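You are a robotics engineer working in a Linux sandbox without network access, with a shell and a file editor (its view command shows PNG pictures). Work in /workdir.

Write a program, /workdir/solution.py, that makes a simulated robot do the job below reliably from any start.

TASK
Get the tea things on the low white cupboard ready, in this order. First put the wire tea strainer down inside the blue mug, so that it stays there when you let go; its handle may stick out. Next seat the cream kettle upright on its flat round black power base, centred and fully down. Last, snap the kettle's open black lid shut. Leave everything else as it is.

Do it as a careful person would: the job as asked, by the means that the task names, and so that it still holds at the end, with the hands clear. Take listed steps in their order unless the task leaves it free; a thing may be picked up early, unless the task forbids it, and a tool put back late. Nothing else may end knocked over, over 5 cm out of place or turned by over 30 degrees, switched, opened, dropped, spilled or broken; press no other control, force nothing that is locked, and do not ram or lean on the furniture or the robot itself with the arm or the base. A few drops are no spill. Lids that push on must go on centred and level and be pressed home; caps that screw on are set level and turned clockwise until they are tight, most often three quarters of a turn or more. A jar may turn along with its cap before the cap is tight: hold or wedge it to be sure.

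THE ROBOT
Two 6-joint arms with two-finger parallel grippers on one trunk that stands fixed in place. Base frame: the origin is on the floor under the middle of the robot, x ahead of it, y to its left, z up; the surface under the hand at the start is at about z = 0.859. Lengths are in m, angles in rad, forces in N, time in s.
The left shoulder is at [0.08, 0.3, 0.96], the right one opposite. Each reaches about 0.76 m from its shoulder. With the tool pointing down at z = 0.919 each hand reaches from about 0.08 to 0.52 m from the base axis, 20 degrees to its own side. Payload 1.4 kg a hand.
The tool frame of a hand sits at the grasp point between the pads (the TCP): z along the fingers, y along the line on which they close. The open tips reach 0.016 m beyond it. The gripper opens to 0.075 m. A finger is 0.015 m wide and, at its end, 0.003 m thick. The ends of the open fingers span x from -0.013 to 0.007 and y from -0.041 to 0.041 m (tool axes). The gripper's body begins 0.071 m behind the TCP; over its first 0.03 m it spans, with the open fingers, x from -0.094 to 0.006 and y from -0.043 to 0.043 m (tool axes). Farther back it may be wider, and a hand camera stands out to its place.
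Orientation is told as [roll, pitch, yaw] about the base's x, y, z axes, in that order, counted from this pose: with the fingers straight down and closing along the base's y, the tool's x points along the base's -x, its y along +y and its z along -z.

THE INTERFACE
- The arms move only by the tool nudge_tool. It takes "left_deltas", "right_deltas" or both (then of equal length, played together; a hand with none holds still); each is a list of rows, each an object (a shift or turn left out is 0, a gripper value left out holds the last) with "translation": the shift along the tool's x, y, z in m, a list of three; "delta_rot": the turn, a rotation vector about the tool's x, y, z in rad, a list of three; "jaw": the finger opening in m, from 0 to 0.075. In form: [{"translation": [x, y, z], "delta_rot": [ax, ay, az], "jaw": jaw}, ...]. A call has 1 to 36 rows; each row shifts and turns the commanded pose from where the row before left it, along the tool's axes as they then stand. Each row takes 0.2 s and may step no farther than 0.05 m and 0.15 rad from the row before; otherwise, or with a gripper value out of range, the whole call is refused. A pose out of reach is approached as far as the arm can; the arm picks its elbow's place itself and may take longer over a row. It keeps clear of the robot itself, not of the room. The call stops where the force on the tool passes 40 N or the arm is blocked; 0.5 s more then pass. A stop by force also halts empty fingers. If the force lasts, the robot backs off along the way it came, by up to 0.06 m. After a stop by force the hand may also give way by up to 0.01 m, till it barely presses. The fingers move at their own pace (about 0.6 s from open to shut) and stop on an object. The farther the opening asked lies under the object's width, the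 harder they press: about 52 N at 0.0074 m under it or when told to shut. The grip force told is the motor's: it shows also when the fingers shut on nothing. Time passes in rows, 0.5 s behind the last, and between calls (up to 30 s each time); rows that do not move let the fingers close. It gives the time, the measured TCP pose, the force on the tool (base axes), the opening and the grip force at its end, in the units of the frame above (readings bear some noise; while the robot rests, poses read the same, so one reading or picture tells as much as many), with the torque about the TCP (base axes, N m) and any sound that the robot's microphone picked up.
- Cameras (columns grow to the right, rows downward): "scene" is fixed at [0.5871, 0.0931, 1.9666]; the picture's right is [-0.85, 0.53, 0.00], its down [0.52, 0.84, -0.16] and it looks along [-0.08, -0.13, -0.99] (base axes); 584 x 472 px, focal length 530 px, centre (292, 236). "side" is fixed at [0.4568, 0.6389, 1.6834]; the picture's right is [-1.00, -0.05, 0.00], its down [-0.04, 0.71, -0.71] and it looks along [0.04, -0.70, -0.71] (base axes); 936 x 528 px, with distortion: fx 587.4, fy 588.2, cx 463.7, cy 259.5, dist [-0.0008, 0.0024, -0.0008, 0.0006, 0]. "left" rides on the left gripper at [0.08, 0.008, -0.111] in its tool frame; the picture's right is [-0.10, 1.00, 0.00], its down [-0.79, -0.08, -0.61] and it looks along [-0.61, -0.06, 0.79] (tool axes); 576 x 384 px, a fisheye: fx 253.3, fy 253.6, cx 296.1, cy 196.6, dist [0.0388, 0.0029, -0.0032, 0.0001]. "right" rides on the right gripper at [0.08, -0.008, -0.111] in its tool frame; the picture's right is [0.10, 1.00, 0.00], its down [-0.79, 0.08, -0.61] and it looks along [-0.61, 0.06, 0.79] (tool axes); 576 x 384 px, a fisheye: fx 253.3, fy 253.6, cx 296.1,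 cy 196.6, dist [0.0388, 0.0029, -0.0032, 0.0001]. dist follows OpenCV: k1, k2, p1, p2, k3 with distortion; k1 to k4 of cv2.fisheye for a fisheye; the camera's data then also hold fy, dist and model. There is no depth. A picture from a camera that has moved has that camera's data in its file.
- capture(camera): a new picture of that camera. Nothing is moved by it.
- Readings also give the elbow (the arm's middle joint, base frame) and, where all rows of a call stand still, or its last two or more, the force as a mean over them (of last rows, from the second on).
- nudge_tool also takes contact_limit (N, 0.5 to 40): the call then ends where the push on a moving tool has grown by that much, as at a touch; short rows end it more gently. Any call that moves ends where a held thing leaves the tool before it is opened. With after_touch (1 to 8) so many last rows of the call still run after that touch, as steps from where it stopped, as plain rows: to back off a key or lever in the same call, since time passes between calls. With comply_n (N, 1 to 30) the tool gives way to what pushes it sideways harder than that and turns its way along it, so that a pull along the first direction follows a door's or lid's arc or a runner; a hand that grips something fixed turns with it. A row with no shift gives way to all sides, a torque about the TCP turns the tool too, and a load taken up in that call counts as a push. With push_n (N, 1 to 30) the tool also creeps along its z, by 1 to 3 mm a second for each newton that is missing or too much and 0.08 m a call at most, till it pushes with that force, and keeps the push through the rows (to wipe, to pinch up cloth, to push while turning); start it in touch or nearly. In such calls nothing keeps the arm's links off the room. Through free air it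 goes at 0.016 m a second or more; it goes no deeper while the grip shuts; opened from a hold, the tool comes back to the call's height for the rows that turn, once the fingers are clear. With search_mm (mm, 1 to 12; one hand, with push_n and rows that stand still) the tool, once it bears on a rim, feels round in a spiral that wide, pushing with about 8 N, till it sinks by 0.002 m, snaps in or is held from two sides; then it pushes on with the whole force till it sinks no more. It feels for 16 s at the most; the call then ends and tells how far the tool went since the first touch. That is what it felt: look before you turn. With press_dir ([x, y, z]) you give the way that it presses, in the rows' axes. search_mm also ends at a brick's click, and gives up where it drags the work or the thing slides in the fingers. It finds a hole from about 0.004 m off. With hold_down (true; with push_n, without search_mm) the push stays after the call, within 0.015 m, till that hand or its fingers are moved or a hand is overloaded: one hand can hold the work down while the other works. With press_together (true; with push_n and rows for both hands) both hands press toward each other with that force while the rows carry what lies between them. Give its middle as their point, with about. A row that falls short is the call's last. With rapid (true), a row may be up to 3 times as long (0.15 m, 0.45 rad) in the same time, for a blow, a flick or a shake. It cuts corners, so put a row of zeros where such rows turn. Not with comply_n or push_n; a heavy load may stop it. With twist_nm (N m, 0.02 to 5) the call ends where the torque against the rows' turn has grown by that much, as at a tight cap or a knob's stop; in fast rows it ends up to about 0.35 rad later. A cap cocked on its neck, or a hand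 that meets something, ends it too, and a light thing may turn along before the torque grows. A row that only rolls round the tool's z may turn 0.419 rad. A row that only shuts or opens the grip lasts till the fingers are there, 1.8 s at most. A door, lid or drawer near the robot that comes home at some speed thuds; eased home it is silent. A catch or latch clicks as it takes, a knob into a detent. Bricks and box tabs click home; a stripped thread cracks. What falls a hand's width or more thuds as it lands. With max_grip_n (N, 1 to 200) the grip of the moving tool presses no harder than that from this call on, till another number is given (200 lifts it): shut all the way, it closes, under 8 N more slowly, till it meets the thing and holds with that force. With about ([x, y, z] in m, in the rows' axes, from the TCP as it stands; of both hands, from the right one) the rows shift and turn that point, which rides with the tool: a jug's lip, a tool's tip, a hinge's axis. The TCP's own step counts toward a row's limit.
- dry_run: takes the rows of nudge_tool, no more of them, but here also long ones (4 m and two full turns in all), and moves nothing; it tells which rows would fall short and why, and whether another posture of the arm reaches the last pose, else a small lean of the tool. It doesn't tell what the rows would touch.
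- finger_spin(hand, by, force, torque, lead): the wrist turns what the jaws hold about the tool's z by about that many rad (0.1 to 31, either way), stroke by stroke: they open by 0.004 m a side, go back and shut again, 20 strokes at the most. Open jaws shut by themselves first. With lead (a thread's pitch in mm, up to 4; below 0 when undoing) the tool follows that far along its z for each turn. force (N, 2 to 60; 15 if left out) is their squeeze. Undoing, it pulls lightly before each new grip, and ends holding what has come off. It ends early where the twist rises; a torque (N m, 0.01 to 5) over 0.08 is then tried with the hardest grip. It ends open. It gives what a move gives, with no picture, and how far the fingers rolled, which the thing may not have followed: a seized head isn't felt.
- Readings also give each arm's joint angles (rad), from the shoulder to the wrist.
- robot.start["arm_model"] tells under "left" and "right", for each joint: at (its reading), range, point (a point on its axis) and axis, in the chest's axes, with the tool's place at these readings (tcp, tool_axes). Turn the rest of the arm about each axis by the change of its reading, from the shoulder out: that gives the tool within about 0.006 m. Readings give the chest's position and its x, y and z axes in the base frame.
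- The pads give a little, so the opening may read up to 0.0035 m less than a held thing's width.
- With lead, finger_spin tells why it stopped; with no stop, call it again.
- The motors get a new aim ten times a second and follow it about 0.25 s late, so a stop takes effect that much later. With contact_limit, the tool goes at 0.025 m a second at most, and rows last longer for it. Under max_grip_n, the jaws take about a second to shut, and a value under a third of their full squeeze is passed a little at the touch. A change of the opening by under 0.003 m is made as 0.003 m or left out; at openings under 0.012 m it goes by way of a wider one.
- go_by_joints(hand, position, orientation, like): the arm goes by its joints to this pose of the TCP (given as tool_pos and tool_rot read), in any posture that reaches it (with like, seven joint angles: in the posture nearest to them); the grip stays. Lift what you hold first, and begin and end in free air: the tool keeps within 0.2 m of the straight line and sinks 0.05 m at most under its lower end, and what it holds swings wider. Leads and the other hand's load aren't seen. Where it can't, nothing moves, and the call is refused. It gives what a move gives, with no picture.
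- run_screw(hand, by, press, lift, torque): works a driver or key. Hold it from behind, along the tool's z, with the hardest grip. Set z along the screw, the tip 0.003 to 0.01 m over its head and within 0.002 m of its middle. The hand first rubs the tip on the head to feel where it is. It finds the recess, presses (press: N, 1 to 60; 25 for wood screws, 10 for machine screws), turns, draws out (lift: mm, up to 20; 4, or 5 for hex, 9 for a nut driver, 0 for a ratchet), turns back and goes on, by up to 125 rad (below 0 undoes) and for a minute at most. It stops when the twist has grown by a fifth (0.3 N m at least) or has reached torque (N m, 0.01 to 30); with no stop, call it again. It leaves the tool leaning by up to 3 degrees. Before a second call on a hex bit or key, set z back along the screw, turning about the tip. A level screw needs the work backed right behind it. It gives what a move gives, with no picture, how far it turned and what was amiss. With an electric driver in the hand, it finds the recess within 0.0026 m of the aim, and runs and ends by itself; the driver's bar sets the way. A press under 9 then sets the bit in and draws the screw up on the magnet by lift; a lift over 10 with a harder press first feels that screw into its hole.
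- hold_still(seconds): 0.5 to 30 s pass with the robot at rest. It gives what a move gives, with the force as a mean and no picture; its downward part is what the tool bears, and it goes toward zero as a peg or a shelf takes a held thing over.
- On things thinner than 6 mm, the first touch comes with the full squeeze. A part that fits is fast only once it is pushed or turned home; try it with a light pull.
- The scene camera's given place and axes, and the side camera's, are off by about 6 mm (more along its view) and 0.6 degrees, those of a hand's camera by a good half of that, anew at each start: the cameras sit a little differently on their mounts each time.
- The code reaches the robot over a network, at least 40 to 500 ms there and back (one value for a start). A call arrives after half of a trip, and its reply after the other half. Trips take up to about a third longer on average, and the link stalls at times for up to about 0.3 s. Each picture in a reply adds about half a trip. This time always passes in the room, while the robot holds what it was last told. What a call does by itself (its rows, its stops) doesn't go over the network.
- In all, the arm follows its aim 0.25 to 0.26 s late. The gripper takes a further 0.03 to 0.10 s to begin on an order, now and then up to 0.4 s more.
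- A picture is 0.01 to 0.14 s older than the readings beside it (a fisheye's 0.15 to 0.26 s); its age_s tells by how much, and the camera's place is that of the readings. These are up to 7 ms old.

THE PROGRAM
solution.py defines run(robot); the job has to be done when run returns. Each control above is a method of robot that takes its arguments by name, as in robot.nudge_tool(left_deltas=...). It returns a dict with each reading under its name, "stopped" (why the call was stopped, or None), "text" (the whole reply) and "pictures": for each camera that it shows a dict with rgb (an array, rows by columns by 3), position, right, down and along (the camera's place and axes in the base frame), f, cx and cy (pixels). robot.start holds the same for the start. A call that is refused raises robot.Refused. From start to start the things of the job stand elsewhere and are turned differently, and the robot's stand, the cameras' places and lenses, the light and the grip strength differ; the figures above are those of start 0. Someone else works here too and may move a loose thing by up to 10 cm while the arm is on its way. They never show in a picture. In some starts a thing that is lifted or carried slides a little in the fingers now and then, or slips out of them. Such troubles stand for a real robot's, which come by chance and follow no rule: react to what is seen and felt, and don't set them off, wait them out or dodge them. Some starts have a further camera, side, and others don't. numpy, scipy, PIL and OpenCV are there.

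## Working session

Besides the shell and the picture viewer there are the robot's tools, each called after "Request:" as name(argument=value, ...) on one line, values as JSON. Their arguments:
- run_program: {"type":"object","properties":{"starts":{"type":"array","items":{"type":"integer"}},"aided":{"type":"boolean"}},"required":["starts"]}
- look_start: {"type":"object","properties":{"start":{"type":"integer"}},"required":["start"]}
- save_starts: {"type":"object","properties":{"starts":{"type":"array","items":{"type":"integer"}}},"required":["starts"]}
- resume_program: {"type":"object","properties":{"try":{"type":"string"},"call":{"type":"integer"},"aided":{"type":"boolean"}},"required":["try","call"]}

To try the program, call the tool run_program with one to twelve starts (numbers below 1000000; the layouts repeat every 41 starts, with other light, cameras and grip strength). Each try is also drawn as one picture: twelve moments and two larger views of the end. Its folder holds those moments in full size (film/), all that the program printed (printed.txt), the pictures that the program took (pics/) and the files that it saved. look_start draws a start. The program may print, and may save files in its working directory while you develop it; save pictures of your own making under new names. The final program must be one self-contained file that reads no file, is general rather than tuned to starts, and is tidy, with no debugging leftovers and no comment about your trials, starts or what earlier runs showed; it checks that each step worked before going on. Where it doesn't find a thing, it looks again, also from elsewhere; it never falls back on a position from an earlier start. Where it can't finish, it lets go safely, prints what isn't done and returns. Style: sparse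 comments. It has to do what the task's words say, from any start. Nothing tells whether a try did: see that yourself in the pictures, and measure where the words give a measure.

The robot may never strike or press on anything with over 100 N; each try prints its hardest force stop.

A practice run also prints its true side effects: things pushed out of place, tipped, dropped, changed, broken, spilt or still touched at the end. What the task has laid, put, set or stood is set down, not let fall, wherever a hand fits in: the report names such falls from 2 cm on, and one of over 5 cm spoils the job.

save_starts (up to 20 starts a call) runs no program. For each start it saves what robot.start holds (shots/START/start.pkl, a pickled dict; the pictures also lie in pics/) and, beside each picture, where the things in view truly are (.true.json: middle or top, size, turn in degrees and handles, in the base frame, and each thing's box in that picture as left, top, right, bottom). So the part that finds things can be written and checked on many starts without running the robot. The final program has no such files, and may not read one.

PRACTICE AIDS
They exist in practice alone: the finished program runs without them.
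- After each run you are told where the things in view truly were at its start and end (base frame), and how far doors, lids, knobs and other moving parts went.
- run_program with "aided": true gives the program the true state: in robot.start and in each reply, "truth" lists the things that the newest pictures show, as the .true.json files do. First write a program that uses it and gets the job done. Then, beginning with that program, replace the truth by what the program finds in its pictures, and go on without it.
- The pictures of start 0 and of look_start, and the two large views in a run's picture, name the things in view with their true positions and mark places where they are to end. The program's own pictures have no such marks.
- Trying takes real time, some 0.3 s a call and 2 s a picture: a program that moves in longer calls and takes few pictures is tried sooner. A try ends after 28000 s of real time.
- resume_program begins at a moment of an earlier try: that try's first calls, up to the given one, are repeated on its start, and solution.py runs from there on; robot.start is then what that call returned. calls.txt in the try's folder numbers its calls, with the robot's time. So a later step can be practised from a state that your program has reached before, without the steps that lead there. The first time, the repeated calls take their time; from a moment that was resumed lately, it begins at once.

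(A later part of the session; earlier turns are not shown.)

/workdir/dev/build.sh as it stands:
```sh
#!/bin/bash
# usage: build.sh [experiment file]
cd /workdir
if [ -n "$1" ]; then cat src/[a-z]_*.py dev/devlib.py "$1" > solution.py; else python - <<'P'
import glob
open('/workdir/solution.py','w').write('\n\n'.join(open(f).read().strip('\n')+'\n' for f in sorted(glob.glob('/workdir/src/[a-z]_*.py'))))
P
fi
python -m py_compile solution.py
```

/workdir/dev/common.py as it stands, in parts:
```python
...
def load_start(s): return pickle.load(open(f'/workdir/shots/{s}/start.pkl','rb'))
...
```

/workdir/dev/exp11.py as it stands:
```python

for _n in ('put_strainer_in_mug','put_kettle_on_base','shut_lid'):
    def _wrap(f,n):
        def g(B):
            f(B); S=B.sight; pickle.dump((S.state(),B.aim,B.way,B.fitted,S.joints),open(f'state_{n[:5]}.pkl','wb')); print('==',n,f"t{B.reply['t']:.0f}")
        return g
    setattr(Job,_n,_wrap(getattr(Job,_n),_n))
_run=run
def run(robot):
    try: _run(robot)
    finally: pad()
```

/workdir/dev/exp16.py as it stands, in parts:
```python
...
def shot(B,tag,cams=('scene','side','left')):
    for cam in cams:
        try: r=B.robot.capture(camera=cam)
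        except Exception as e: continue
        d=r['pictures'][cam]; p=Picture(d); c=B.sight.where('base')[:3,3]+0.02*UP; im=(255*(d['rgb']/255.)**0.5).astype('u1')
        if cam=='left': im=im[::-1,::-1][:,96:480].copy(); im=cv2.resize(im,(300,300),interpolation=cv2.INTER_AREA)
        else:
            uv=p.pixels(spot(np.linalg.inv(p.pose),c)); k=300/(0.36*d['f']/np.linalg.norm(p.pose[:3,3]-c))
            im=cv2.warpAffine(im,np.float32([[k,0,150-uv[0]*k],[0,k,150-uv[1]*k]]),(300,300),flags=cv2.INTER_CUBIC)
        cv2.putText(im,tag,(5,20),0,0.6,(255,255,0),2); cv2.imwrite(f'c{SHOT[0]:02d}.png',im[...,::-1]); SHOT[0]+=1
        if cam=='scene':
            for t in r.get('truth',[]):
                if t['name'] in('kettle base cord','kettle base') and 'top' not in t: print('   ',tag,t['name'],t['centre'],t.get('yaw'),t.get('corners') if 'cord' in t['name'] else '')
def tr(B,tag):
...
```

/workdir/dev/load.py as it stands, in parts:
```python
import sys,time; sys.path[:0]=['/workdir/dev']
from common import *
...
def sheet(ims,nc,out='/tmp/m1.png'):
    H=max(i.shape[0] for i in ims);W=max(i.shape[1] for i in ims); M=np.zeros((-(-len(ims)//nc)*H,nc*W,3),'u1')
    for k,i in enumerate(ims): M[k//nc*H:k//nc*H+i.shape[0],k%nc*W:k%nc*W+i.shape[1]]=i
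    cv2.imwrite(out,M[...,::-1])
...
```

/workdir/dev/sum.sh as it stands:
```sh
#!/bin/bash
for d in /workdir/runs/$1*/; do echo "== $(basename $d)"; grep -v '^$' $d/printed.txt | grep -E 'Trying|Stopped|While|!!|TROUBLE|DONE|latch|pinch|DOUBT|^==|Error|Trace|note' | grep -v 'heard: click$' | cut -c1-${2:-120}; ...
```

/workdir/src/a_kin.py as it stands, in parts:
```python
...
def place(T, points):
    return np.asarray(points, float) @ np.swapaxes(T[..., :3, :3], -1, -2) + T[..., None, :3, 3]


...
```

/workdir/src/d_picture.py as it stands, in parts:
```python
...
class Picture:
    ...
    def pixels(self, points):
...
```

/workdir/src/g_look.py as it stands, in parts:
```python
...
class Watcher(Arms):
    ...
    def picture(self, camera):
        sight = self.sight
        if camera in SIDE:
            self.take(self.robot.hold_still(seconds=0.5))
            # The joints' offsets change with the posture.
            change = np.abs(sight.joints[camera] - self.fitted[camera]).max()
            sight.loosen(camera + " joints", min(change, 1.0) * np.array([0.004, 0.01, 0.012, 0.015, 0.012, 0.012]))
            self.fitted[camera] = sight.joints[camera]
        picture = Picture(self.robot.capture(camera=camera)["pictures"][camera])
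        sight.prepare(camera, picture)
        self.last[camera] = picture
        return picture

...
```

View /tmp/m1.png

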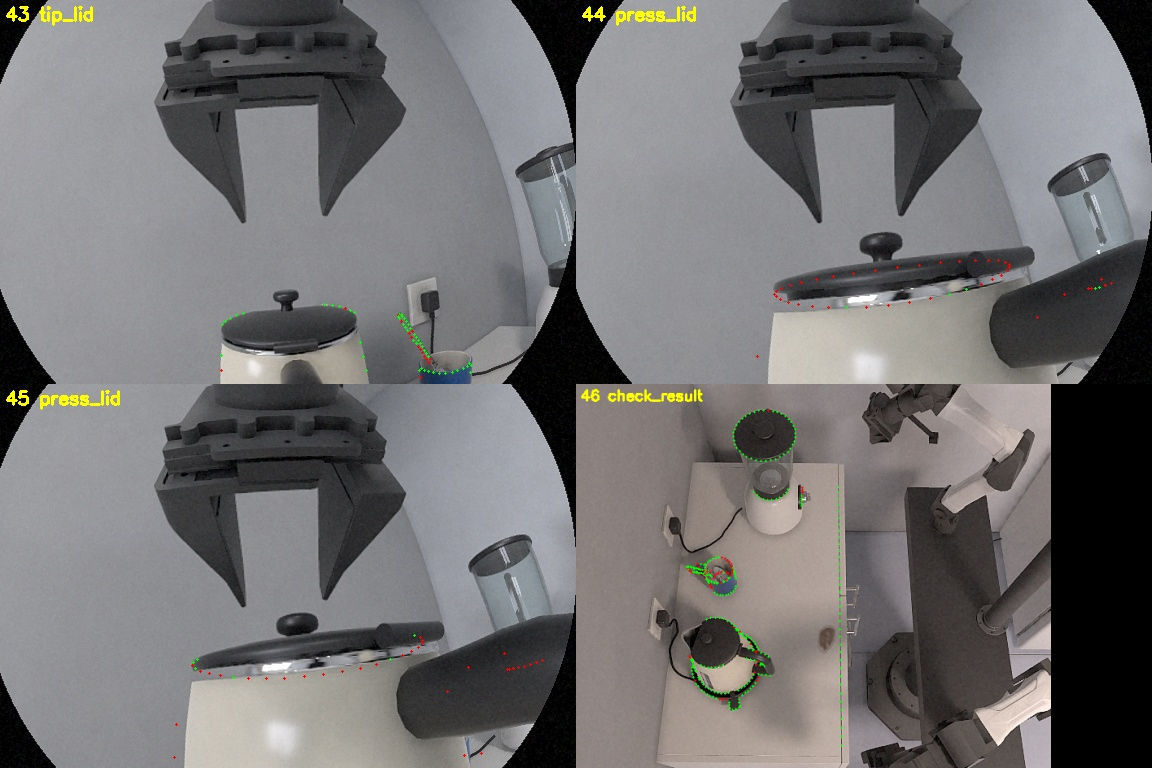

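```bash
cd /workdir; export OMP_NUM_THREADS=1; sed -i '/^OPEN = 0.075$/d' src/f_body.py; ls shots | tr '\n' ' '; ls runs | tr '\n' ' ' | sed 's/_start/:/g' | cut -c1-3000; cat > /tmp/t6.py <<'E'
import sys; sys.path.insert(0,'/workdir/dev')
from load import *
ims=[]
for s in (5,23,32,38,24,30,12):
    st=load_start(s); p=Picture(st['pictures']['scene']); th=json.load(open(glob.glob(f'/workdir/shots/{s}/pics/*scene*.true.json')[0])); th=th if isinstance(th,list) else th.get('things',th)
    b=[t for t in th if t['name']=='kettle base' and 'centre' in t][0]; c=np.array(b['centre'])
    X,Y=np.meshgrid(np.arange(-0.16,0.2,0.0009),np.arange(-0.2,0.2,0.0009),indexing='ij'); P=np.stack([c[0]+X[::-1],c[1]-Y,0*X+0.88],-1)
    uv=p.pixels(place(np.linalg.inv(p.pose),P.reshape(-1,3))).reshape(X.shape+(2,)).astype('f4')
    im=cv2.remap((255*(p.data['rgb']/255.)**0.55).astype('u1'),uv,None,cv2.INTER_CUBIC); cv2.putText(im,f"{s} {c[:2]} {b.get('yaw')}",(5,20),0,0.6,(255,255,0),2); ims.append(im)
sheet(ims,4)
E
python /tmp/t6.py
```

```text
0 1 10 11 12 13 14 15 16 17 18 19 2 20 21 22 23 24 25 26 27 28 29 3 30 31 32 33 34 35 36 37 38 39 4 5 6 7 8 866 883 884 885 891 892 893 899 9 907 925 933 934 940 003:0 004:2 004:3 005:2 006:2 007:2 008:2 009:2 010:2 011:2 012:7 013:7 014:7 015:2 016:7 017:7 018:16 018:3 019:10 019:16 019:5 020:12 020:7 021:12 021:7 022:2 022:31 023:2 023:24 023:31 024:24 024:30 025:31 026:2 027:0 027:1 027:4 027:6 028:0 028:10 028:4 028:9 029:23 029:32 029:38 029:5 030:3 030:7 031:10 031:11 031:13 031:14 031:16 031:17 031:19 031:2 031:20 031:8 032:17 033:32 034:15 034:18 035:21 035:22 035:25 035:26 035:27 035:28 035:29 035:31 036:38 037:23 037:24 037:30 037:32 037:38 037:5 038:24 038:30 040:23 040:24 040:30 040:32 040:38 040:5 041:24 041:30 042:65 042:71 043:15 043:17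 043:18 043:33 043:34 043:35 043:36 043:37 043:39 044:36 045:36 046:117 046:118 046:18 046:35 046:36 046:59 046:76 046:77 
```

View /tmp/m1.png

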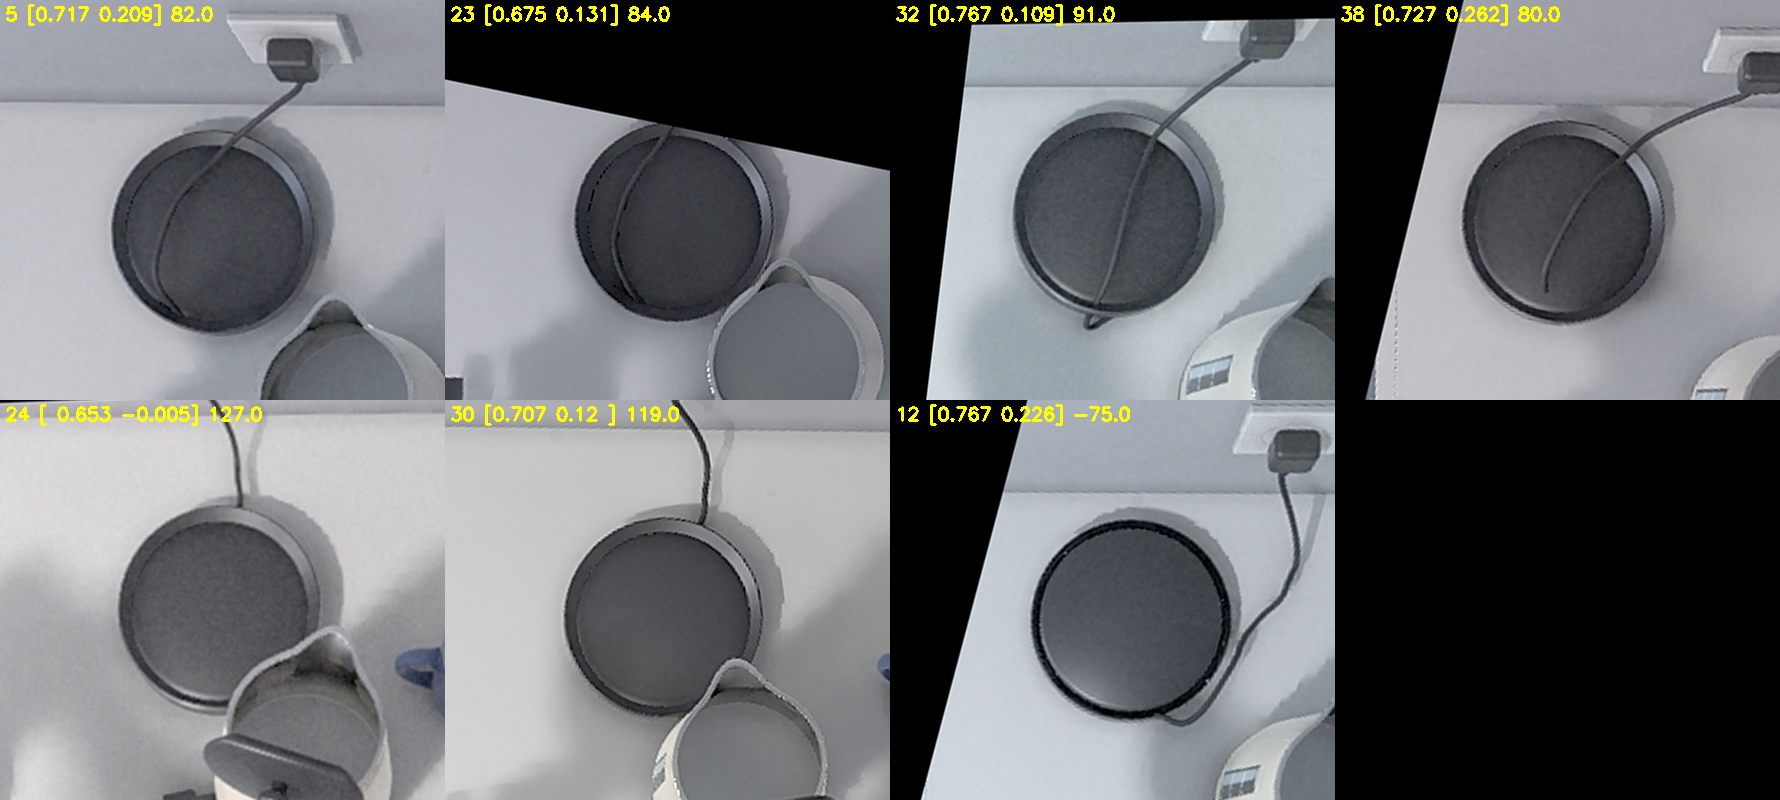

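```bash
cd /workdir; dev/build.sh dev/exp11.py
```

```text
(no output)
```

Request:
run_program(starts=[205,206,207,208,209,211,212,213,214,215])

```text
start 205: the program ran to its end; ended at 274 s after 156 calls; force stops 0; side effects: none; picture: runs/047_start205/film.png
truly, at the start (base frame, m): tea strainer middle [0.49, -0.18, 0.884], turned -90.0 degrees; mug top [0.749, -0.082, 0.867], turned 44.0 degrees; kettle middle [0.569, 0.02, 0.958], turned -180.0 degrees; kettle base top [0.679, 0.255, 0.877], turned 139.0 degrees; kettle lid middle [0.547, 0.019, 1.116], turned to 81.9 degrees (shut 0.0, open 82.0); blender speed dial middle [0.527, -0.34, 0.945], turned to 0.0 degrees (shut 0.0, open 120.0); right cupboard door middle [0.417, -0.294, 0.67], turned to 0.0 degrees (shut 0.0, open 108.0); blender middle [0.62, -0.34, 0.935], turned -90.0 degrees; kettle switch middle [0.545, 0.117, 0.882], turned to -0.0 degrees (shut 0.0, open 14.0); blender drive middle [0.62, -0.34, 1.006], turned to 0.0 degrees (shut 0.0, open 180.0); left cupboard door middle [0.417, 0.154, 0.67], turned to 0.0 degrees (shut 0.0, open 108.0); kettle base middle [0.679, 0.255, 0.871], turned 139.0 degrees; blender jug middle [0.62, -0.365, 1.113], turned -90.0 degrees; kettle base cord middle [0.734, 0.12, 0.918]; blender lid middle [0.62, -0.34, 1.222], turned -90.0 degrees; mug middle [0.762, -0.07, 0.907], turned 44.0 degrees
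truly, at the end (base frame, m): tea strainer middle [0.763, -0.073, 0.951], turned -152.0 degrees; mug top [0.748, -0.082, 0.867], turned 44.0 degrees; kettle middle [0.649, 0.26, 0.974], turned 176.0 degrees; kettle base top [0.679, 0.255, 0.877], turned 139.0 degrees; kettle lid middle [0.677, 0.257, 1.075], turned to -0.0 degrees (shut 0.0, open 82.0); blender speed dial middle [0.527, -0.34, 0.945], turned to 0.0 degrees (shut 0.0, open 120.0); blender jug middle [0.62, -0.365, 1.113], turned -90.0 degrees; blender lid middle [0.62, -0.34, 1.222], turned -90.0 degrees; blender drive middle [0.62, -0.34, 1.006], turned to 0.0 degrees (shut 0.0, open 180.0); blender middle [0.62, -0.34, 0.935], turned -90.0 degrees; kettle switch middle [0.631, 0.358, 0.898], turned to 0.0 degrees (shut 0.0, open 14.0)
truly, parts that move: kettle lid turns from 0 (shut) to 82 (open) degrees: 81.9 at the start, -0 to 82 on the way, -0 at the end; blender speed dial turns from 0 (shut) to 120 (open) degrees: 0 at the start, 0 to 0 on the way, 0 at the end; right cupboard door turns from 0 (shut) to 108 (open) degrees: 0 at the start, 0 to 0 on the way, 0 at the end; kettle switch turns from 0 (shut) to 14 (open) degrees: -0 at the start, -0 to -0 on the way, 0 at the end; blender drive turns from 0 (shut) to 180 (open) degrees: 0 at the start, 0 to 0 on the way, 0 at the end; left cupboard door turns from 0 (shut) to 108 (open) degrees: 0 at the start, 0 to 0 on the way, 0 at the end
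                                                                                                                                                                                                                                                                                                                                                                                                                                                                                                                                                                                                                                                                                                                                                                                                                                                                                                                                                                                                                                                                                                                                                                                                                                                                                                                                                                                                                                                                                                                                                                                                                                                                                                                                                                                                                                                                                                                                                                                                                                                                                                                                                                                                                                                                                                                                                                                                                                                                                                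                                                                                                  .

start 206: the program ran to its end; ended at 215 s after 151 calls; force stops 0; side effects: none; picture: runs/047_start206/film.png
truly, at the start (base frame, m): tea strainer middle [0.375, -0.207, 0.884], turned -84.0 degrees; mug top [0.581, -0.149, 0.867], turned 173.0 degrees; kettle middle [0.459, 0.04, 0.958], turned 167.0 degrees; kettle base top [0.666, 0.159, 0.877], turned -40.0 degrees; kettle lid middle [0.438, 0.044, 1.116], turned to 81.9 degrees (shut 0.0, open 82.0); blender speed dial middle [0.427, -0.34, 0.945], turned to 0.0 degrees (shut 0.0, open 120.0); kettle switch middle [0.457, 0.139, 0.882], turned to -0.0 degrees (shut 0.0, open 14.0); right cupboard door middle [0.317, -0.294, 0.67], turned to 0.0 degrees (shut 0.0, open 108.0); blender middle [0.52, -0.34, 0.935], turned -90.0 degrees; blender drive middle [0.52, -0.34, 1.006], turned to 0.0 degrees (shut 0.0, open 180.0); left cupboard door middle [0.317, 0.154, 0.67], turned to 0.0 degrees (shut 0.0, open 108.0); blender jug middle [0.52, -0.365, 1.113], turned -90.0 degrees; kettle base middle [0.666, 0.159, 0.871], turned -40.0 degrees; mug middle [0.563, -0.147, 0.907], turned 173.0 degrees; blender lid middle [0.52, -0.34, 1.222], turned -90.0 degrees; blender cord middle [0.712, -0.24, 0.889]
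truly, at the end (base frame, m): tea strainer middle [0.601, -0.145, 0.952], turned -164.0 degrees; mug top [0.585, -0.149, 0.867], turned 176.0 degrees; kettle middle [0.639, 0.167, 0.974], turned 167.0 degrees; kettle base top [0.666, 0.159, 0.877], turned -40.0 degrees; kettle lid middle [0.666, 0.16, 1.075], turned to -0.0 degrees (shut 0.0, open 82.0); blender speed dial middle [0.427, -0.34, 0.945], turned to 0.0 degrees (shut 0.0, open 120.0); blender jug middle [0.52, -0.365, 1.113], turned -90.0 degrees; blender lid middle [0.52, -0.34, 1.222], turned -90.0 degrees; blender drive middle [0.52, -0.34, 1.006], turned to 0.0 degrees (shut 0.0, open 180.0); blender middle [0.52, -0.34, 0.935], turned -90.0 degrees; kettle switch middle [0.637, 0.267, 0.898], turned to 0.0 degrees (shut 0.0, open 14.0)
truly, parts that move: kettle lid turns from 0 (shut) to 82 (open) degrees: 81.9 at the start, -0 to 82 on the way, -0 at the end; blender speed dial turns from 0 (shut) to 120 (open) degrees: 0 at the start, 0 to 0 on the way, 0 at the end; kettle switch turns from 0 (shut) to 14 (open) degrees: -0 at the start, -0 to -0 on the way, 0 at the end; right cupboard door turns from 0 (shut) to 108 (open) degrees: 0 at the start, 0 to 0 on the way, 0 at the end; blender drive turns from 0 (shut) to 180 (open) degrees: 0 at the start, 0 to 0 on the way, 0 at the end; left cupboard door turns from 0 (shut) to 108 (open) degrees: 0 at the start, 0 to 0 on the way, 0 at the end
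                                                                                                                                                                                                                                                                                                                                                                                                                                                                                                                                                                                                                                                                                                                                                                                                                                                                                                                                                                                                                                                                                                                                                                                                                                                                                                                                                                                                                                                                                                                                                                                                                                                                                                                                                                                                                                                                                                                                                                                                                                                                                                                                                                                                                                                                                                                                                                                                                                                                                                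                                                                                                  .

start 207: the program ran to its end; ended at 246 s after 151 calls; force stops 0; side effects: none; picture: runs/047_start207/film.png
truly, at the start (base frame, m): tea strainer middle [0.454, -0.141, 0.884], turned 173.0 degrees; mug top [0.622, -0.15, 0.867], turned 2.0 degrees; kettle middle [0.519, 0.02, 0.958], turned -180.0 degrees; kettle base top [0.716, 0.159, 0.877], turned -14.0 degrees; kettle lid middle [0.497, 0.019, 1.116], turned to 81.9 degrees (shut 0.0, open 82.0); blender speed dial middle [0.477, -0.34, 0.945], turned to 0.0 degrees (shut 0.0, open 120.0); kettle switch middle [0.495, 0.117, 0.882], turned to -0.0 degrees (shut 0.0, open 14.0); right cupboard door middle [0.367, -0.294, 0.67], turned to 0.0 degrees (shut 0.0, open 108.0); left cupboard door middle [0.367, 0.154, 0.67], turned to 0.0 degrees (shut 0.0, open 108.0); blender middle [0.57, -0.34, 0.935], turned -90.0 degrees; blender drive middle [0.57, -0.34, 1.006], turned to 0.0 degrees (shut 0.0, open 180.0); blender jug middle [0.57, -0.365, 1.113], turned -90.0 degrees; kettle base middle [0.716, 0.159, 0.871], turned -14.0 degrees; mug middle [0.64, -0.149, 0.907], turned 2.0 degrees; blender lid middle [0.57, -0.34, 1.222], turned -90.0 degrees; kettle base cord middle [0.812, 0.154, 0.897]
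truly, at the end (base frame, m): tea strainer middle [0.643, -0.147, 0.947], turned -166.0 degrees; mug top [0.622, -0.151, 0.867], turned 1.0 degrees; kettle middle [0.684, 0.166, 0.974], turned 168.0 degrees; kettle base top [0.716, 0.159, 0.877], turned -14.0 degrees; kettle lid middle [0.712, 0.16, 1.075], turned to -0.0 degrees (shut 0.0, open 82.0); blender speed dial middle [0.477, -0.34, 0.945], turned to 0.0 degrees (shut 0.0, open 120.0); blender jug middle [0.57, -0.365, 1.113], turned -90.0 degrees; blender lid middle [0.57, -0.34, 1.222], turned -90.0 degrees; blender drive middle [0.57, -0.34, 1.006], turned to 0.0 degrees (shut 0.0, open 180.0); blender middle [0.57, -0.34, 0.935], turned -90.0 degrees
truly, parts that move: kettle lid turns from 0 (shut) to 82 (open) degrees: 81.9 at the start, -0 to 81.9 on the way, -0 at the end; blender speed dial turns from 0 (shut) to 120 (open) degrees: 0 at the start, 0 to 0 on the way, 0 at the end; kettle switch turns from 0 (shut) to 14 (open) degrees: -0 at the start, -0 to -0 on the way, 0 at the end; right cupboard door turns from 0 (shut) to 108 (open) degrees: 0 at the start, 0 to 0 on the way, 0 at the end; left cupboard door turns from 0 (shut) to 108 (open) degrees: 0 at the start, 0 to 0 on the way, 0 at the end; blender drive turns from 0 (shut) to 180 (open) degrees: 0 at the start, 0 to 0 on the way, 0 at the end
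                                                                                                                                                                                                                                                                                                                                                                                                                                                                                                                                                                                                                                                                                                                                                                                                                                                                                                                                                                                                                                                                                                                                                                                                                                                                                                                                                                                                                                                                                                                                                                                                                                                                                                                                                                                                                                                                                                                                                                                                                                                                                                                                                                                                                                                                                                                                                                                                                                                                                                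                                                                                                  .

start 208: the program ran to its end; ended at 214 s after 155 calls; force stops 0; side effects: none; picture: runs/047_start208/film.png
truly, at the start (base frame, m): tea strainer middle [0.422, -0.2, 0.884], turned -85.0 degrees; mug top [0.603, -0.118, 0.867], turned -180.0 degrees; kettle middle [0.501, 0.049, 0.958], turned 164.0 degrees; kettle base top [0.641, 0.319, 0.877], turned -73.0 degrees; kettle lid middle [0.48, 0.054, 1.116], turned to 81.9 degrees (shut 0.0, open 82.0); kettle switch middle [0.504, 0.148, 0.882], turned to -0.0 degrees (shut 0.0, open 14.0); blender speed dial middle [0.477, -0.29, 0.945], turned to 0.0 degrees (shut 0.0, open 120.0); right cupboard door middle [0.367, -0.244, 0.67], turned to 0.0 degrees (shut 0.0, open 108.0); left cupboard door middle [0.367, 0.204, 0.67], turned to 0.0 degrees (shut 0.0, open 108.0); kettle base middle [0.641, 0.319, 0.871], turned -73.0 degrees; blender middle [0.57, -0.29, 0.935], turned -90.0 degrees; blender jug middle [0.57, -0.315, 1.113], turned -90.0 degrees; mug middle [0.585, -0.118, 0.907], turned -180.0 degrees; kettle base cord middle [0.794, 0.212, 0.896]; blender lid middle [0.57, -0.29, 1.222], turned -90.0 degrees
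truly, at the end (base frame, m): tea strainer middle [0.615, -0.113, 0.954], turned -155.0 degrees; mug top [0.603, -0.119, 0.867], turned 180.0 degrees; kettle middle [0.608, 0.319, 0.974], turned -178.0 degrees; kettle base top [0.641, 0.319, 0.877], turned -73.0 degrees; kettle lid middle [0.636, 0.319, 1.075], turned to -0.0 degrees (shut 0.0, open 82.0); blender speed dial middle [0.477, -0.29, 0.945], turned to 0.0 degrees (shut 0.0, open 120.0); blender jug middle [0.57, -0.315, 1.113], turned -90.0 degrees; blender lid middle [0.57, -0.29, 1.222], turned -90.0 degrees; kettle switch middle [0.58, 0.414, 0.898], turned to 0.0 degrees (shut 0.0, open 14.0); blender middle [0.57, -0.29, 0.935], turned -90.0 degrees; kettle base middle [0.641, 0.319, 0.871], turned -73.0 degrees
truly, parts that move: kettle lid turns from 0 (shut) to 82 (open) degrees: 81.9 at the start, 0 to 82 on the way, -0 at the end; kettle switch turns from 0 (shut) to 14 (open) degrees: -0 at the start, -0 to -0 on the way, 0 at the end; blender speed dial turns from 0 (shut) to 120 (open) degrees: 0 at the start, 0 to 0 on the way, 0 at the end; right cupboard door turns from 0 (shut) to 108 (open) degrees: 0 at the start, 0 to 0 on the way, 0 at the end; left cupboard door turns from 0 (shut) to 108 (open) degrees: 0 at the start, 0 to 0 on the way, 0 at the end
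                                                                                                                                                                                                                                                                                                                                                                                                                                                                                                                                                                                                                                                                                                                                                                                                                                                                                                                                                                                                                                                                                                                                                                                                                                                                                                                                                                                                                                                                                                                                                                                                                                                                                                                                                                                                                                                                                                                                                                                                                                                                                                                                                                                                                                                                                                                                                                                                                                                                                                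                                                                                                  .

start 209: the program ran to its end; ended at 239 s after 168 calls; force stops 0; side effects: none; picture: runs/047_start209/film.png
truly, at the start (base frame, m): tea strainer middle [0.44, -0.13, 0.884], turned -90.0 degrees; mug top [0.584, -0.143, 0.867], turned 175.0 degrees; kettle middle [0.5, 0.096, 0.958], turned -180.0 degrees; kettle base top [0.616, 0.291, 0.877], turned 178.0 degrees; kettle lid middle [0.478, 0.095, 1.116], turned to 81.9 degrees (shut 0.0, open 82.0); kettle switch middle [0.476, 0.193, 0.882], turned to -0.0 degrees (shut 0.0, open 14.0); blender speed dial middle [0.477, -0.29, 0.945], turned to 0.0 degrees (shut 0.0, open 120.0); kettle base middle [0.616, 0.291, 0.871], turned 178.0 degrees; right cupboard door middle [0.367, -0.244, 0.67], turned to 0.0 degrees (shut 0.0, open 108.0); left cupboard door middle [0.367, 0.204, 0.67], turned to 0.0 degrees (shut 0.0, open 108.0); blender middle [0.57, -0.29, 0.935], turned -90.0 degrees; blender drive middle [0.57, -0.29, 1.006], turned to 0.0 degrees (shut 0.0, open 180.0); mug middle [0.566, -0.141, 0.907], turned 175.0 degrees; blender jug middle [0.57, -0.315, 1.113], turned -90.0 degrees; kettle base cord middle [0.71, 0.133, 0.899]; blender lid middle [0.57, -0.29, 1.222], turned -90.0 degrees
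truly, at the end (base frame, m): tea strainer middle [0.6, -0.154, 0.952], turned 145.0 degrees; mug top [0.586, -0.145, 0.867], turned 175.0 degrees; kettle middle [0.582, 0.291, 0.974], turned 179.0 degrees; kettle base top [0.616, 0.291, 0.877], turned 178.0 degrees; kettle lid middle [0.61, 0.29, 1.075], turned to -0.0 degrees (shut 0.0, open 82.0); blender speed dial middle [0.477, -0.29, 0.945], turned to 0.0 degrees (shut 0.0, open 120.0); blender jug middle [0.57, -0.315, 1.113], turned -90.0 degrees; blender lid middle [0.57, -0.29, 1.222], turned -90.0 degrees; blender drive middle [0.57, -0.29, 1.006], turned to 0.0 degrees (shut 0.0, open 180.0); kettle switch middle [0.56, 0.388, 0.898], turned to 0.0 degrees (shut 0.0, open 14.0); blender middle [0.57, -0.29, 0.935], turned -90.0 degrees; kettle base middle [0.616, 0.291, 0.871], turned 178.0 degrees
truly, parts that move: kettle lid turns from 0 (shut) to 82 (open) degrees: 81.9 at the start, -0 to 81.9 on the way, -0 at the end; kettle switch turns from 0 (shut) to 14 (open) degrees: -0 at the start, -0 to -0 on the way, 0 at the end; blender speed dial turns from 0 (shut) to 120 (open) degrees: 0 at the start, 0 to 0 on the way, 0 at the end; right cupboard door turns from 0 (shut) to 108 (open) degrees: 0 at the start, 0 to 0 on the way, 0 at the end; left cupboard door turns from 0 (shut) to 108 (open) degrees: 0 at the start, 0 to 0 on the way, 0 at the end; blender drive turns from 0 (shut) to 180 (open) degrees: 0 at the start, 0 to 0 on the way, 0 at the end
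                                                                                                                                                                                                                                                                                                                                                                                                                                                                                                                                                                                                                                                                                                                                                                                                                                                                                                                                                                                                                                                                                                                                                                                                                                                                                                                                                                                                                                                                                                                                                                                                                                                                                                                                                                                                                                                                                                                                                                                                                                                                                                                                                                                                                                                                                                                                                                                                                                                                                                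                                                                                                  .

start 211: the program ran to its end; ended at 238 s after 155 calls; force stops 0; side effects: none; picture: runs/047_start211/film.png
truly, at the start (base frame, m): tea strainer middle [0.49, -0.23, 0.884], turned -90.0 degrees; mug top [0.628, -0.184, 0.867], turned -96.0 degrees; kettle middle [0.527, -0.008, 0.958], turned 172.0 degrees; kettle base top [0.591, 0.226, 0.877], turned -95.0 degrees; kettle lid middle [0.505, -0.005, 1.116], turned to 81.9 degrees (shut 0.0, open 82.0); blender speed dial middle [0.527, -0.39, 0.945], turned to 0.0 degrees (shut 0.0, open 120.0); kettle base middle [0.591, 0.226, 0.871], turned -95.0 degrees; right cupboard door middle [0.417, -0.344, 0.67], turned to 0.0 degrees (shut 0.0, open 108.0); kettle switch middle [0.516, 0.091, 0.882], turned to -0.0 degrees (shut 0.0, open 14.0); blender middle [0.62, -0.39, 0.935], turned -90.0 degrees; mug middle [0.626, -0.202, 0.907], turned -96.0 degrees; left cupboard door middle [0.417, 0.104, 0.67], turned to 0.0 degrees (shut 0.0, open 108.0); blender jug middle [0.62, -0.415, 1.113], turned -90.0 degrees; blender lid middle [0.62, -0.39, 1.222], turned -90.0 degrees; blender cord middle [0.812, -0.29, 0.889]; kettle base cord middle [0.785, 0.1, 0.901]
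truly, at the end (base frame, m): tea strainer middle [0.642, -0.181, 0.954], turned -163.0 degrees; mug top [0.628, -0.184, 0.867], turned -96.0 degrees; kettle middle [0.56, 0.23, 0.974], turned 172.0 degrees; kettle base top [0.591, 0.226, 0.877], turned -95.0 degrees; kettle lid middle [0.588, 0.225, 1.075], turned to -0.0 degrees (shut 0.0, open 82.0); blender speed dial middle [0.527, -0.39, 0.945], turned to 0.0 degrees (shut 0.0, open 120.0); blender jug middle [0.62, -0.415, 1.113], turned -90.0 degrees; kettle switch middle [0.549, 0.328, 0.898], turned to 0.0 degrees (shut 0.0, open 14.0); blender lid middle [0.62, -0.39, 1.222], turned -90.0 degrees; blender middle [0.62, -0.39, 0.935], turned -90.0 degrees; kettle base middle [0.591, 0.226, 0.871], turned -95.0 degrees
truly, parts that move: kettle lid turns from 0 (shut) to 82 (open) degrees: 81.9 at the start, -0 to 81.9 on the way, -0 at the end; blender speed dial turns from 0 (shut) to 120 (open) degrees: 0 at the start, 0 to 0 on the way, 0 at the end; right cupboard door turns from 0 (shut) to 108 (open) degrees: 0 at the start, 0 to 0 on the way, 0 at the end; kettle switch turns from 0 (shut) to 14 (open) degrees: -0 at the start, -0 to -0 on the way, 0 at the end; left cupboard door turns from 0 (shut) to 108 (open) degrees: 0 at the start, 0 to 0 on the way, 0 at the end
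                                                                                                                                                                                                                                                                                                                                                                                                                                                                                                                                                                                                                                                                                                                                                                                                                                                                                                                                                                                                                                                                                                                                                                                                                                                                                                                                                                                                                                                                                                                                                                                                                                                                                                                                                                                                                                                                                                                                                                                                                                                                                                                                                                                                                                                                                                                                                                                                                                                                                                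                                                                                                  .

start 212: the program ran to its end; ended at 259 s after 149 calls; force stops 0; side effects: none; picture: runs/047_start212/film.png
truly, at the start (base frame, m): tea strainer middle [0.44, -0.13, 0.884], turned -90.0 degrees; mug top [0.593, -0.114, 0.867], turned 155.0 degrees; kettle middle [0.519, 0.07, 0.958], turned -180.0 degrees; kettle base top [0.702, 0.293, 0.877], turned 133.0 degrees; kettle lid middle [0.497, 0.069, 1.116], turned to 81.9 degrees (shut 0.0, open 82.0); kettle switch middle [0.495, 0.167, 0.882], turned to -0.0 degrees (shut 0.0, open 14.0); blender speed dial middle [0.477, -0.29, 0.945], turned to 0.0 degrees (shut 0.0, open 120.0); right cupboard door middle [0.367, -0.244, 0.67], turned to 0.0 degrees (shut 0.0, open 108.0); left cupboard door middle [0.367, 0.204, 0.67], turned to 0.0 degrees (shut 0.0, open 108.0); blender middle [0.57, -0.29, 0.935], turned -90.0 degrees; kettle base middle [0.702, 0.293, 0.871], turned 133.0 degrees; blender jug middle [0.57, -0.315, 1.113], turned -90.0 degrees; mug middle [0.577, -0.106, 0.907], turned 155.0 degrees; kettle base cord middle [0.712, 0.156, 0.902]; blender lid middle [0.57, -0.29, 1.222], turned -90.0 degrees
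truly, at the end (base frame, m): tea strainer middle [0.612, -0.11, 0.951], turned -170.0 degrees; mug top [0.593, -0.114, 0.867], turned 155.0 degrees; kettle middle [0.669, 0.291, 0.974], turned 179.0 degrees; kettle base top [0.702, 0.293, 0.877], turned 133.0 degrees; kettle lid middle [0.697, 0.29, 1.075], turned to -0.0 degrees (shut 0.0, open 82.0); blender speed dial middle [0.477, -0.29, 0.945], turned to 0.0 degrees (shut 0.0, open 120.0); blender jug middle [0.57, -0.315, 1.113], turned -90.0 degrees; blender lid middle [0.57, -0.29, 1.222], turned -90.0 degrees; blender middle [0.57, -0.29, 0.935], turned -90.0 degrees; kettle switch middle [0.646, 0.388, 0.898], turned to 0.0 degrees (shut 0.0, open 14.0)
truly, parts that move: kettle lid turns from 0 (shut) to 82 (open) degrees: 81.9 at the start, -0 to 81.9 on the way, -0 at the end; kettle switch turns from 0 (shut) to 14 (open) degrees: -0 at the start, -0 to -0 on the way, 0 at the end; blender speed dial turns from 0 (shut) to 120 (open) degrees: 0 at the start, 0 to 0 on the way, 0 at the end; right cupboard door turns from 0 (shut) to 108 (open) degrees: 0 at the start, 0 to 0 on the way, 0 at the end; left cupboard door turns from 0 (shut) to 108 (open) degrees: 0 at the start, 0 to 0 on the way, 0 at the end
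                                                                                                                                                                                                                                                                                                                                                                                                                                                                                                                                                                                                                                                                                                                                                                                                                                                                                                                                                                                                                                                                                                                                                                                                                                                                                                                                                                                                                                                                                                                                                                                                                                                                                                                                                                                                                                                                                                                                                                                                                                                                                                                                                                                                                                                                                                                                                                                                                                                                                                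                                                                                                  .

start 213: the program ran to its end; ended at 243 s after 156 calls; force stops 0; side effects: none; picture: runs/047_start213/film.png
truly, at the start (base frame, m): tea strainer middle [0.44, -0.23, 0.884], turned -90.0 degrees; mug top [0.645, -0.188, 0.867], turned 172.0 degrees; kettle middle [0.519, -0.03, 0.958], turned -180.0 degrees; kettle base top [0.609, 0.233, 0.877], turned -138.0 degrees; kettle lid middle [0.497, -0.031, 1.116], turned to 81.9 degrees (shut 0.0, open 82.0); blender speed dial middle [0.477, -0.39, 0.945], turned to 0.0 degrees (shut 0.0, open 120.0); kettle base middle [0.609, 0.233, 0.871], turned -138.0 degrees; right cupboard door middle [0.367, -0.344, 0.67], turned to 0.0 degrees (shut 0.0, open 108.0); kettle switch middle [0.495, 0.067, 0.882], turned to -0.0 degrees (shut 0.0, open 14.0); blender middle [0.57, -0.39, 0.935], turned -90.0 degrees; left cupboard door middle [0.367, 0.104, 0.67], turned to 0.0 degrees (shut 0.0, open 108.0); blender jug middle [0.57, -0.415, 1.113], turned -90.0 degrees; mug middle [0.627, -0.186, 0.907], turned 172.0 degrees; kettle base cord middle [0.752, 0.057, 0.889]; blender lid middle [0.57, -0.39, 1.222], turned -90.0 degrees
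truly, at the end (base frame, m): tea strainer middle [0.663, -0.181, 0.952], turned -150.0 degrees; mug top [0.648, -0.189, 0.867], turned 172.0 degrees; kettle middle [0.579, 0.237, 0.974], turned 173.0 degrees; kettle base top [0.609, 0.233, 0.877], turned -138.0 degrees; kettle lid middle [0.607, 0.233, 1.075], turned to -0.0 degrees (shut 0.0, open 82.0); blender speed dial middle [0.477, -0.39, 0.945], turned to 0.0 degrees (shut 0.0, open 120.0); blender jug middle [0.57, -0.415, 1.113], turned -90.0 degrees; blender lid middle [0.57, -0.39, 1.222], turned -90.0 degrees; blender middle [0.57, -0.39, 0.935], turned -90.0 degrees; kettle switch middle [0.567, 0.336, 0.898], turned to 0.0 degrees (shut 0.0, open 14.0); kettle base middle [0.609, 0.233, 0.871], turned -138.0 degrees
truly, parts that move: kettle lid turns from 0 (shut) to 82 (open) degrees: 81.9 at the start, -0 to 81.9 on the way, -0 at the end; blender speed dial turns from 0 (shut) to 120 (open) degrees: 0 at the start, 0 to 0 on the way, 0 at the end; right cupboard door turns from 0 (shut) to 108 (open) degrees: 0 at the start, 0 to 0 on the way, 0 at the end; kettle switch turns from 0 (shut) to 14 (open) degrees: -0 at the start, -0 to -0 on the way, 0 at the end; left cupboard door turns from 0 (shut) to 108 (open) degrees: 0 at the start, 0 to 0 on the way, 0 at the end
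                                                                                                                                                                                                                                                                                                                                                                                                                                                                                                                                                                                                                                                                                                                                                                                                                                                                                                                                                                                                                                                                                                                                                                                                                                                                                                                                                                                                                                                                                                                                                                                                                                                                                                                                                                                                                                                                                                                                                                                                                                                                                                                                                                                                                                                                                                                                                                                                                                                                                                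                                                                                                  .

start 214: the program ran to its end; ended at 210 s after 159 calls; force stops 0; side effects: none; picture: runs/047_start214/film.png
truly, at the start (base frame, m): tea strainer middle [0.361, -0.194, 0.884], turned -93.0 degrees; mug top [0.556, -0.069, 0.867], turned -12.0 degrees; kettle middle [0.469, 0.07, 0.958], turned -180.0 degrees; kettle base top [0.563, 0.301, 0.877], turned -129.0 degrees; kettle lid middle [0.447, 0.069, 1.116], turned to 81.9 degrees (shut 0.0, open 82.0); kettle switch middle [0.445, 0.167, 0.882], turned to -0.0 degrees (shut 0.0, open 14.0); kettle base middle [0.563, 0.301, 0.871], turned -129.0 degrees; blender speed dial middle [0.427, -0.29, 0.945], turned to 0.0 degrees (shut 0.0, open 120.0); left cupboard door middle [0.317, 0.204, 0.67], turned to 0.0 degrees (shut 0.0, open 108.0); blender middle [0.52, -0.29, 0.935], turned -90.0 degrees; blender jug middle [0.52, -0.315, 1.113], turned -90.0 degrees; right cupboard door middle [0.317, -0.244, 0.67], turned to 0.0 degrees (shut 0.0, open 108.0); kettle base cord middle [0.719, 0.143, 0.889]; mug middle [0.574, -0.073, 0.907], turned -12.0 degrees; blender lid middle [0.52, -0.29, 1.222], turned -90.0 degrees; kettle base plug middle [0.778, 0.11, 1.02], turned -90.0 degrees
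truly, at the end (base frame, m): tea strainer middle [0.574, -0.059, 0.952], turned -153.0 degrees; mug top [0.559, -0.067, 0.867], turned -15.0 degrees; kettle middle [0.531, 0.302, 0.974], turned 180.0 degrees; kettle base top [0.563, 0.301, 0.877], turned -129.0 degrees; kettle lid middle [0.559, 0.301, 1.075], turned to -0.0 degrees (shut 0.0, open 82.0); blender jug middle [0.52, -0.315, 1.113], turned -90.0 degrees; blender speed dial middle [0.427, -0.29, 0.945], turned to 0.0 degrees (shut 0.0, open 120.0); blender lid middle [0.52, -0.29, 1.222], turned -90.0 degrees; kettle switch middle [0.508, 0.399, 0.898], turned to 0.0 degrees (shut 0.0, open 14.0); blender middle [0.52, -0.29, 0.935], turned -90.0 degrees; kettle base middle [0.563, 0.301, 0.871], turned -129.0 degrees
truly, parts that move: kettle lid turns from 0 (shut) to 82 (open) degrees: 81.9 at the start, -0 to 81.9 on the way, -0 at the end; kettle switch turns from 0 (shut) to 14 (open) degrees: -0 at the start, -0 to -0 on the way, 0 at the end; blender speed dial turns from 0 (shut) to 120 (open) degrees: 0 at the start, 0 to 0 on the way, 0 at the end; left cupboard door turns from 0 (shut) to 108 (open) degrees: 0 at the start, 0 to 0 on the way, 0 at the end; right cupboard door turns from 0 (shut) to 108 (open) degrees: 0 at the start, 0 to 0 on the way, 0 at the end
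                                                                                                                                                                                                                                                                                                                                                                                                                                                                                                                                                                                                                                                                                                                                                                                                                                                                                                                                                                                                                                                                                                                                                                                                                                                                                                                                                                                                                                                                                                                                                                                                                                                                                                                                                                                                                                                                                                                                                                                                                                                                                                                                                                                                                                                                                                                                                                                                                                                                                                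                                                                                                  .

start 215: the program ran to its end; ended at 179 s after 122 calls; force stops 0; side effects: none; picture: runs/047_start215/film.png
truly, at the start (base frame, m): tea strainer middle [0.48, -0.277, 0.884], turned 95.0 degrees; mug top [0.602, -0.197, 0.867], turned -3.0 degrees; kettle middle [0.565, 0.018, 0.958], turned -179.0 degrees; kettle base top [0.745, 0.144, 0.877], turned 152.0 degrees; kettle lid middle [0.543, 0.017, 1.116], turned to 82.0 degrees (shut 0.0, open 82.0); kettle switch middle [0.54, 0.114, 0.882], turned to 0.0 degrees (shut 0.0, open 14.0); left cupboard door middle [0.417, 0.154, 0.67], turned to 0.0 degrees (shut 0.0, open 108.0); blender speed dial middle [0.527, -0.34, 0.945], turned to 0.0 degrees (shut 0.0, open 120.0); right cupboard door middle [0.417, -0.294, 0.67], turned to 0.0 degrees (shut 0.0, open 108.0); blender middle [0.62, -0.34, 0.935], turned -90.0 degrees; blender drive middle [0.62, -0.34, 1.006], turned to 0.0 degrees (shut 0.0, open 180.0); kettle base middle [0.745, 0.144, 0.872], turned 152.0 degrees; blender jug middle [0.62, -0.365, 1.113], turned -90.0 degrees; mug middle [0.62, -0.198, 0.907], turned -3.0 degrees
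truly, at the end (base frame, m): tea strainer middle [0.643, -0.22, 0.956], turned 151.0 degrees; mug top [0.602, -0.197, 0.867], turned -3.0 degrees; kettle middle [0.715, 0.15, 0.974], turned 168.0 degrees; kettle base top [0.745, 0.144, 0.877], turned 152.0 degrees; kettle lid middle [0.742, 0.144, 1.075], turned to -0.0 degrees (shut 0.0, open 82.0); blender speed dial middle [0.527, -0.34, 0.945], turned to 0.0 degrees (shut 0.0, open 120.0); blender jug middle [0.62, -0.365, 1.113], turned -90.0 degrees; blender lid middle [0.62, -0.34, 1.222], turned -90.0 degrees; blender drive middle [0.62, -0.34, 1.006], turned to 0.0 degrees (shut 0.0, open 180.0); blender middle [0.62, -0.34, 0.935], turned -90.0 degrees; mug middle [0.62, -0.198, 0.907], turned -3.0 degrees
truly, parts that move: kettle lid turns from 0 (shut) to 82 (open) degrees: 82 at the start, -0 to 82 on the way, -0 at the end; kettle switch turns from 0 (shut) to 14 (open) degrees: 0 at the start, 0 to 0 on the way, 0 at the end; left cupboard door turns from 0 (shut) to 108 (open) degrees: 0 at the start, 0 to 0 on the way, 0 at the end; blender speed dial turns from 0 (shut) to 120 (open) degrees: 0 at the start, 0 to 0 on the way, 0 at the end; right cupboard door turns from 0 (shut) to 108 (open) degrees: 0 at the start, 0 to 0 on the way, 0 at the end; blender drive turns from 0 (shut) to 180 (open) degrees: 0 at the start, 0 to 0 on the way, 0 at the end
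                                                                                                                                                                                                                                                                                                                                                                                                                                                                                                                                                                                                                                                                                                                                                                                                                                                                                                                                                                                                                                                                                                                                                                                                                                                                                                                                                                                                                                                                                                                                                                                                                                                                                                                                                                                                                                                                                                                                                                                                                                                                                                                                                                                                                                                                                                                                                                                                                                                                                                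                                                                                                  .
```

```bash
cd /workdir; dev/build.sh; rm -rf keep/src_047; cp -r src keep/src_047; dev/sum.sh 047 | grep -vE '^== (put|shut)|DOUBT' | tr '\n' ';' | sed 's/== /\n/g' | cut -c1-330; grep -v '^$' runs/047_start215/printed.txt | cut -c1-130 | head -12; ls runs/047_start215/film | tr '\n' ' '
```

```text
047_start205;   pinch right [0.08 1.6  0.34 3.14];   latch at 8 reach 0.083;
047_start206;   pinch right [0.08 1.45 0.   3.14];   latch at 8 reach 0.083;
047_start207;   pinch right [0.08 1.75 0.   3.14];Trying again: the strainer doesn't lie as it seemed to.;   pinch right [0.08 1.   0.   3.14];Trying again: the strainer doesn't lie as it seemed to.;   pinch right [ 0.07  1.9  -0.34  3.14];   latch at 14 reach 0.083;
047_start208;   pinch right [0.08 1.45 0.   3.14];   latch at 8 reach 0.083;
047_start209;   pinch right [0.08 1.75 0.   3.14];Trying again: the kettle isn't where it was.;   latch at 14 reach 0.083;
047_start211;   pinch right [0.08 1.75 0.   3.14];Trying again: the strainer doesn't lie as it seemed to.;   pinch right [0.09 1.75 0.   3.14];   latch at 14 reach 0.083;
047_start212;   pinch right [0.08 1.75 0.   3.14];Trying again: the strainer doesn't lie as it seemed to.;   pinch right [0.08 1.6  0.   3.14];   latch at 17 reach 0.083;
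047_start213;   pinch right [0.08 1.75 0.   3.14];   latch at 14 reach 0.083;
047_start214;   pinch right [0.08 1.45 0.   3.14];   latch at 14 reach 0.083;
047_start215;   pinch right [ 0.07  1.75 -0.34  3.14];  !! stopped in row 8 (right hand): the held thing left the tool; the commanded pose is now the measured one;Trying again: the right hand was stopped: stopped in row 8 (right hand): the held thing left the tool; the commanded pos;   latch at 14 reach 0.072;
Done: looking round.
   pinch right [ 0.07  1.75 -0.34  3.14]
5 t28 r pick_strainer 
6 t32 r pick_strainer 
7 t42 r pick_strainer st70/7 j16.2 in[ 61   0 -17]
8 t51 r dip_strainer st68/7 j16.2 in[ 62  -2 -13]
  !! stopped in row 8 (right hand): the held thing left the tool; the commanded pose is now the measured one
Trying again: the right hand was stopped: stopped in row 8 (right hand): the held thing left the tool; the commanded pose is now t
9 t64 s strainer_is_in  DOUBT strainer
== put_strainer_in_mug t64
Done: strainer in the mug.
10 t72 l take_handle ba100/5
00_0s.png 01_19s.png 02_32s.png 03_50s.png 04_64s.png 05_81s.png 06_95s.png 07_110s.png 08_123s.png 09_142s.png 10_163s.png 11_179s.png 
```

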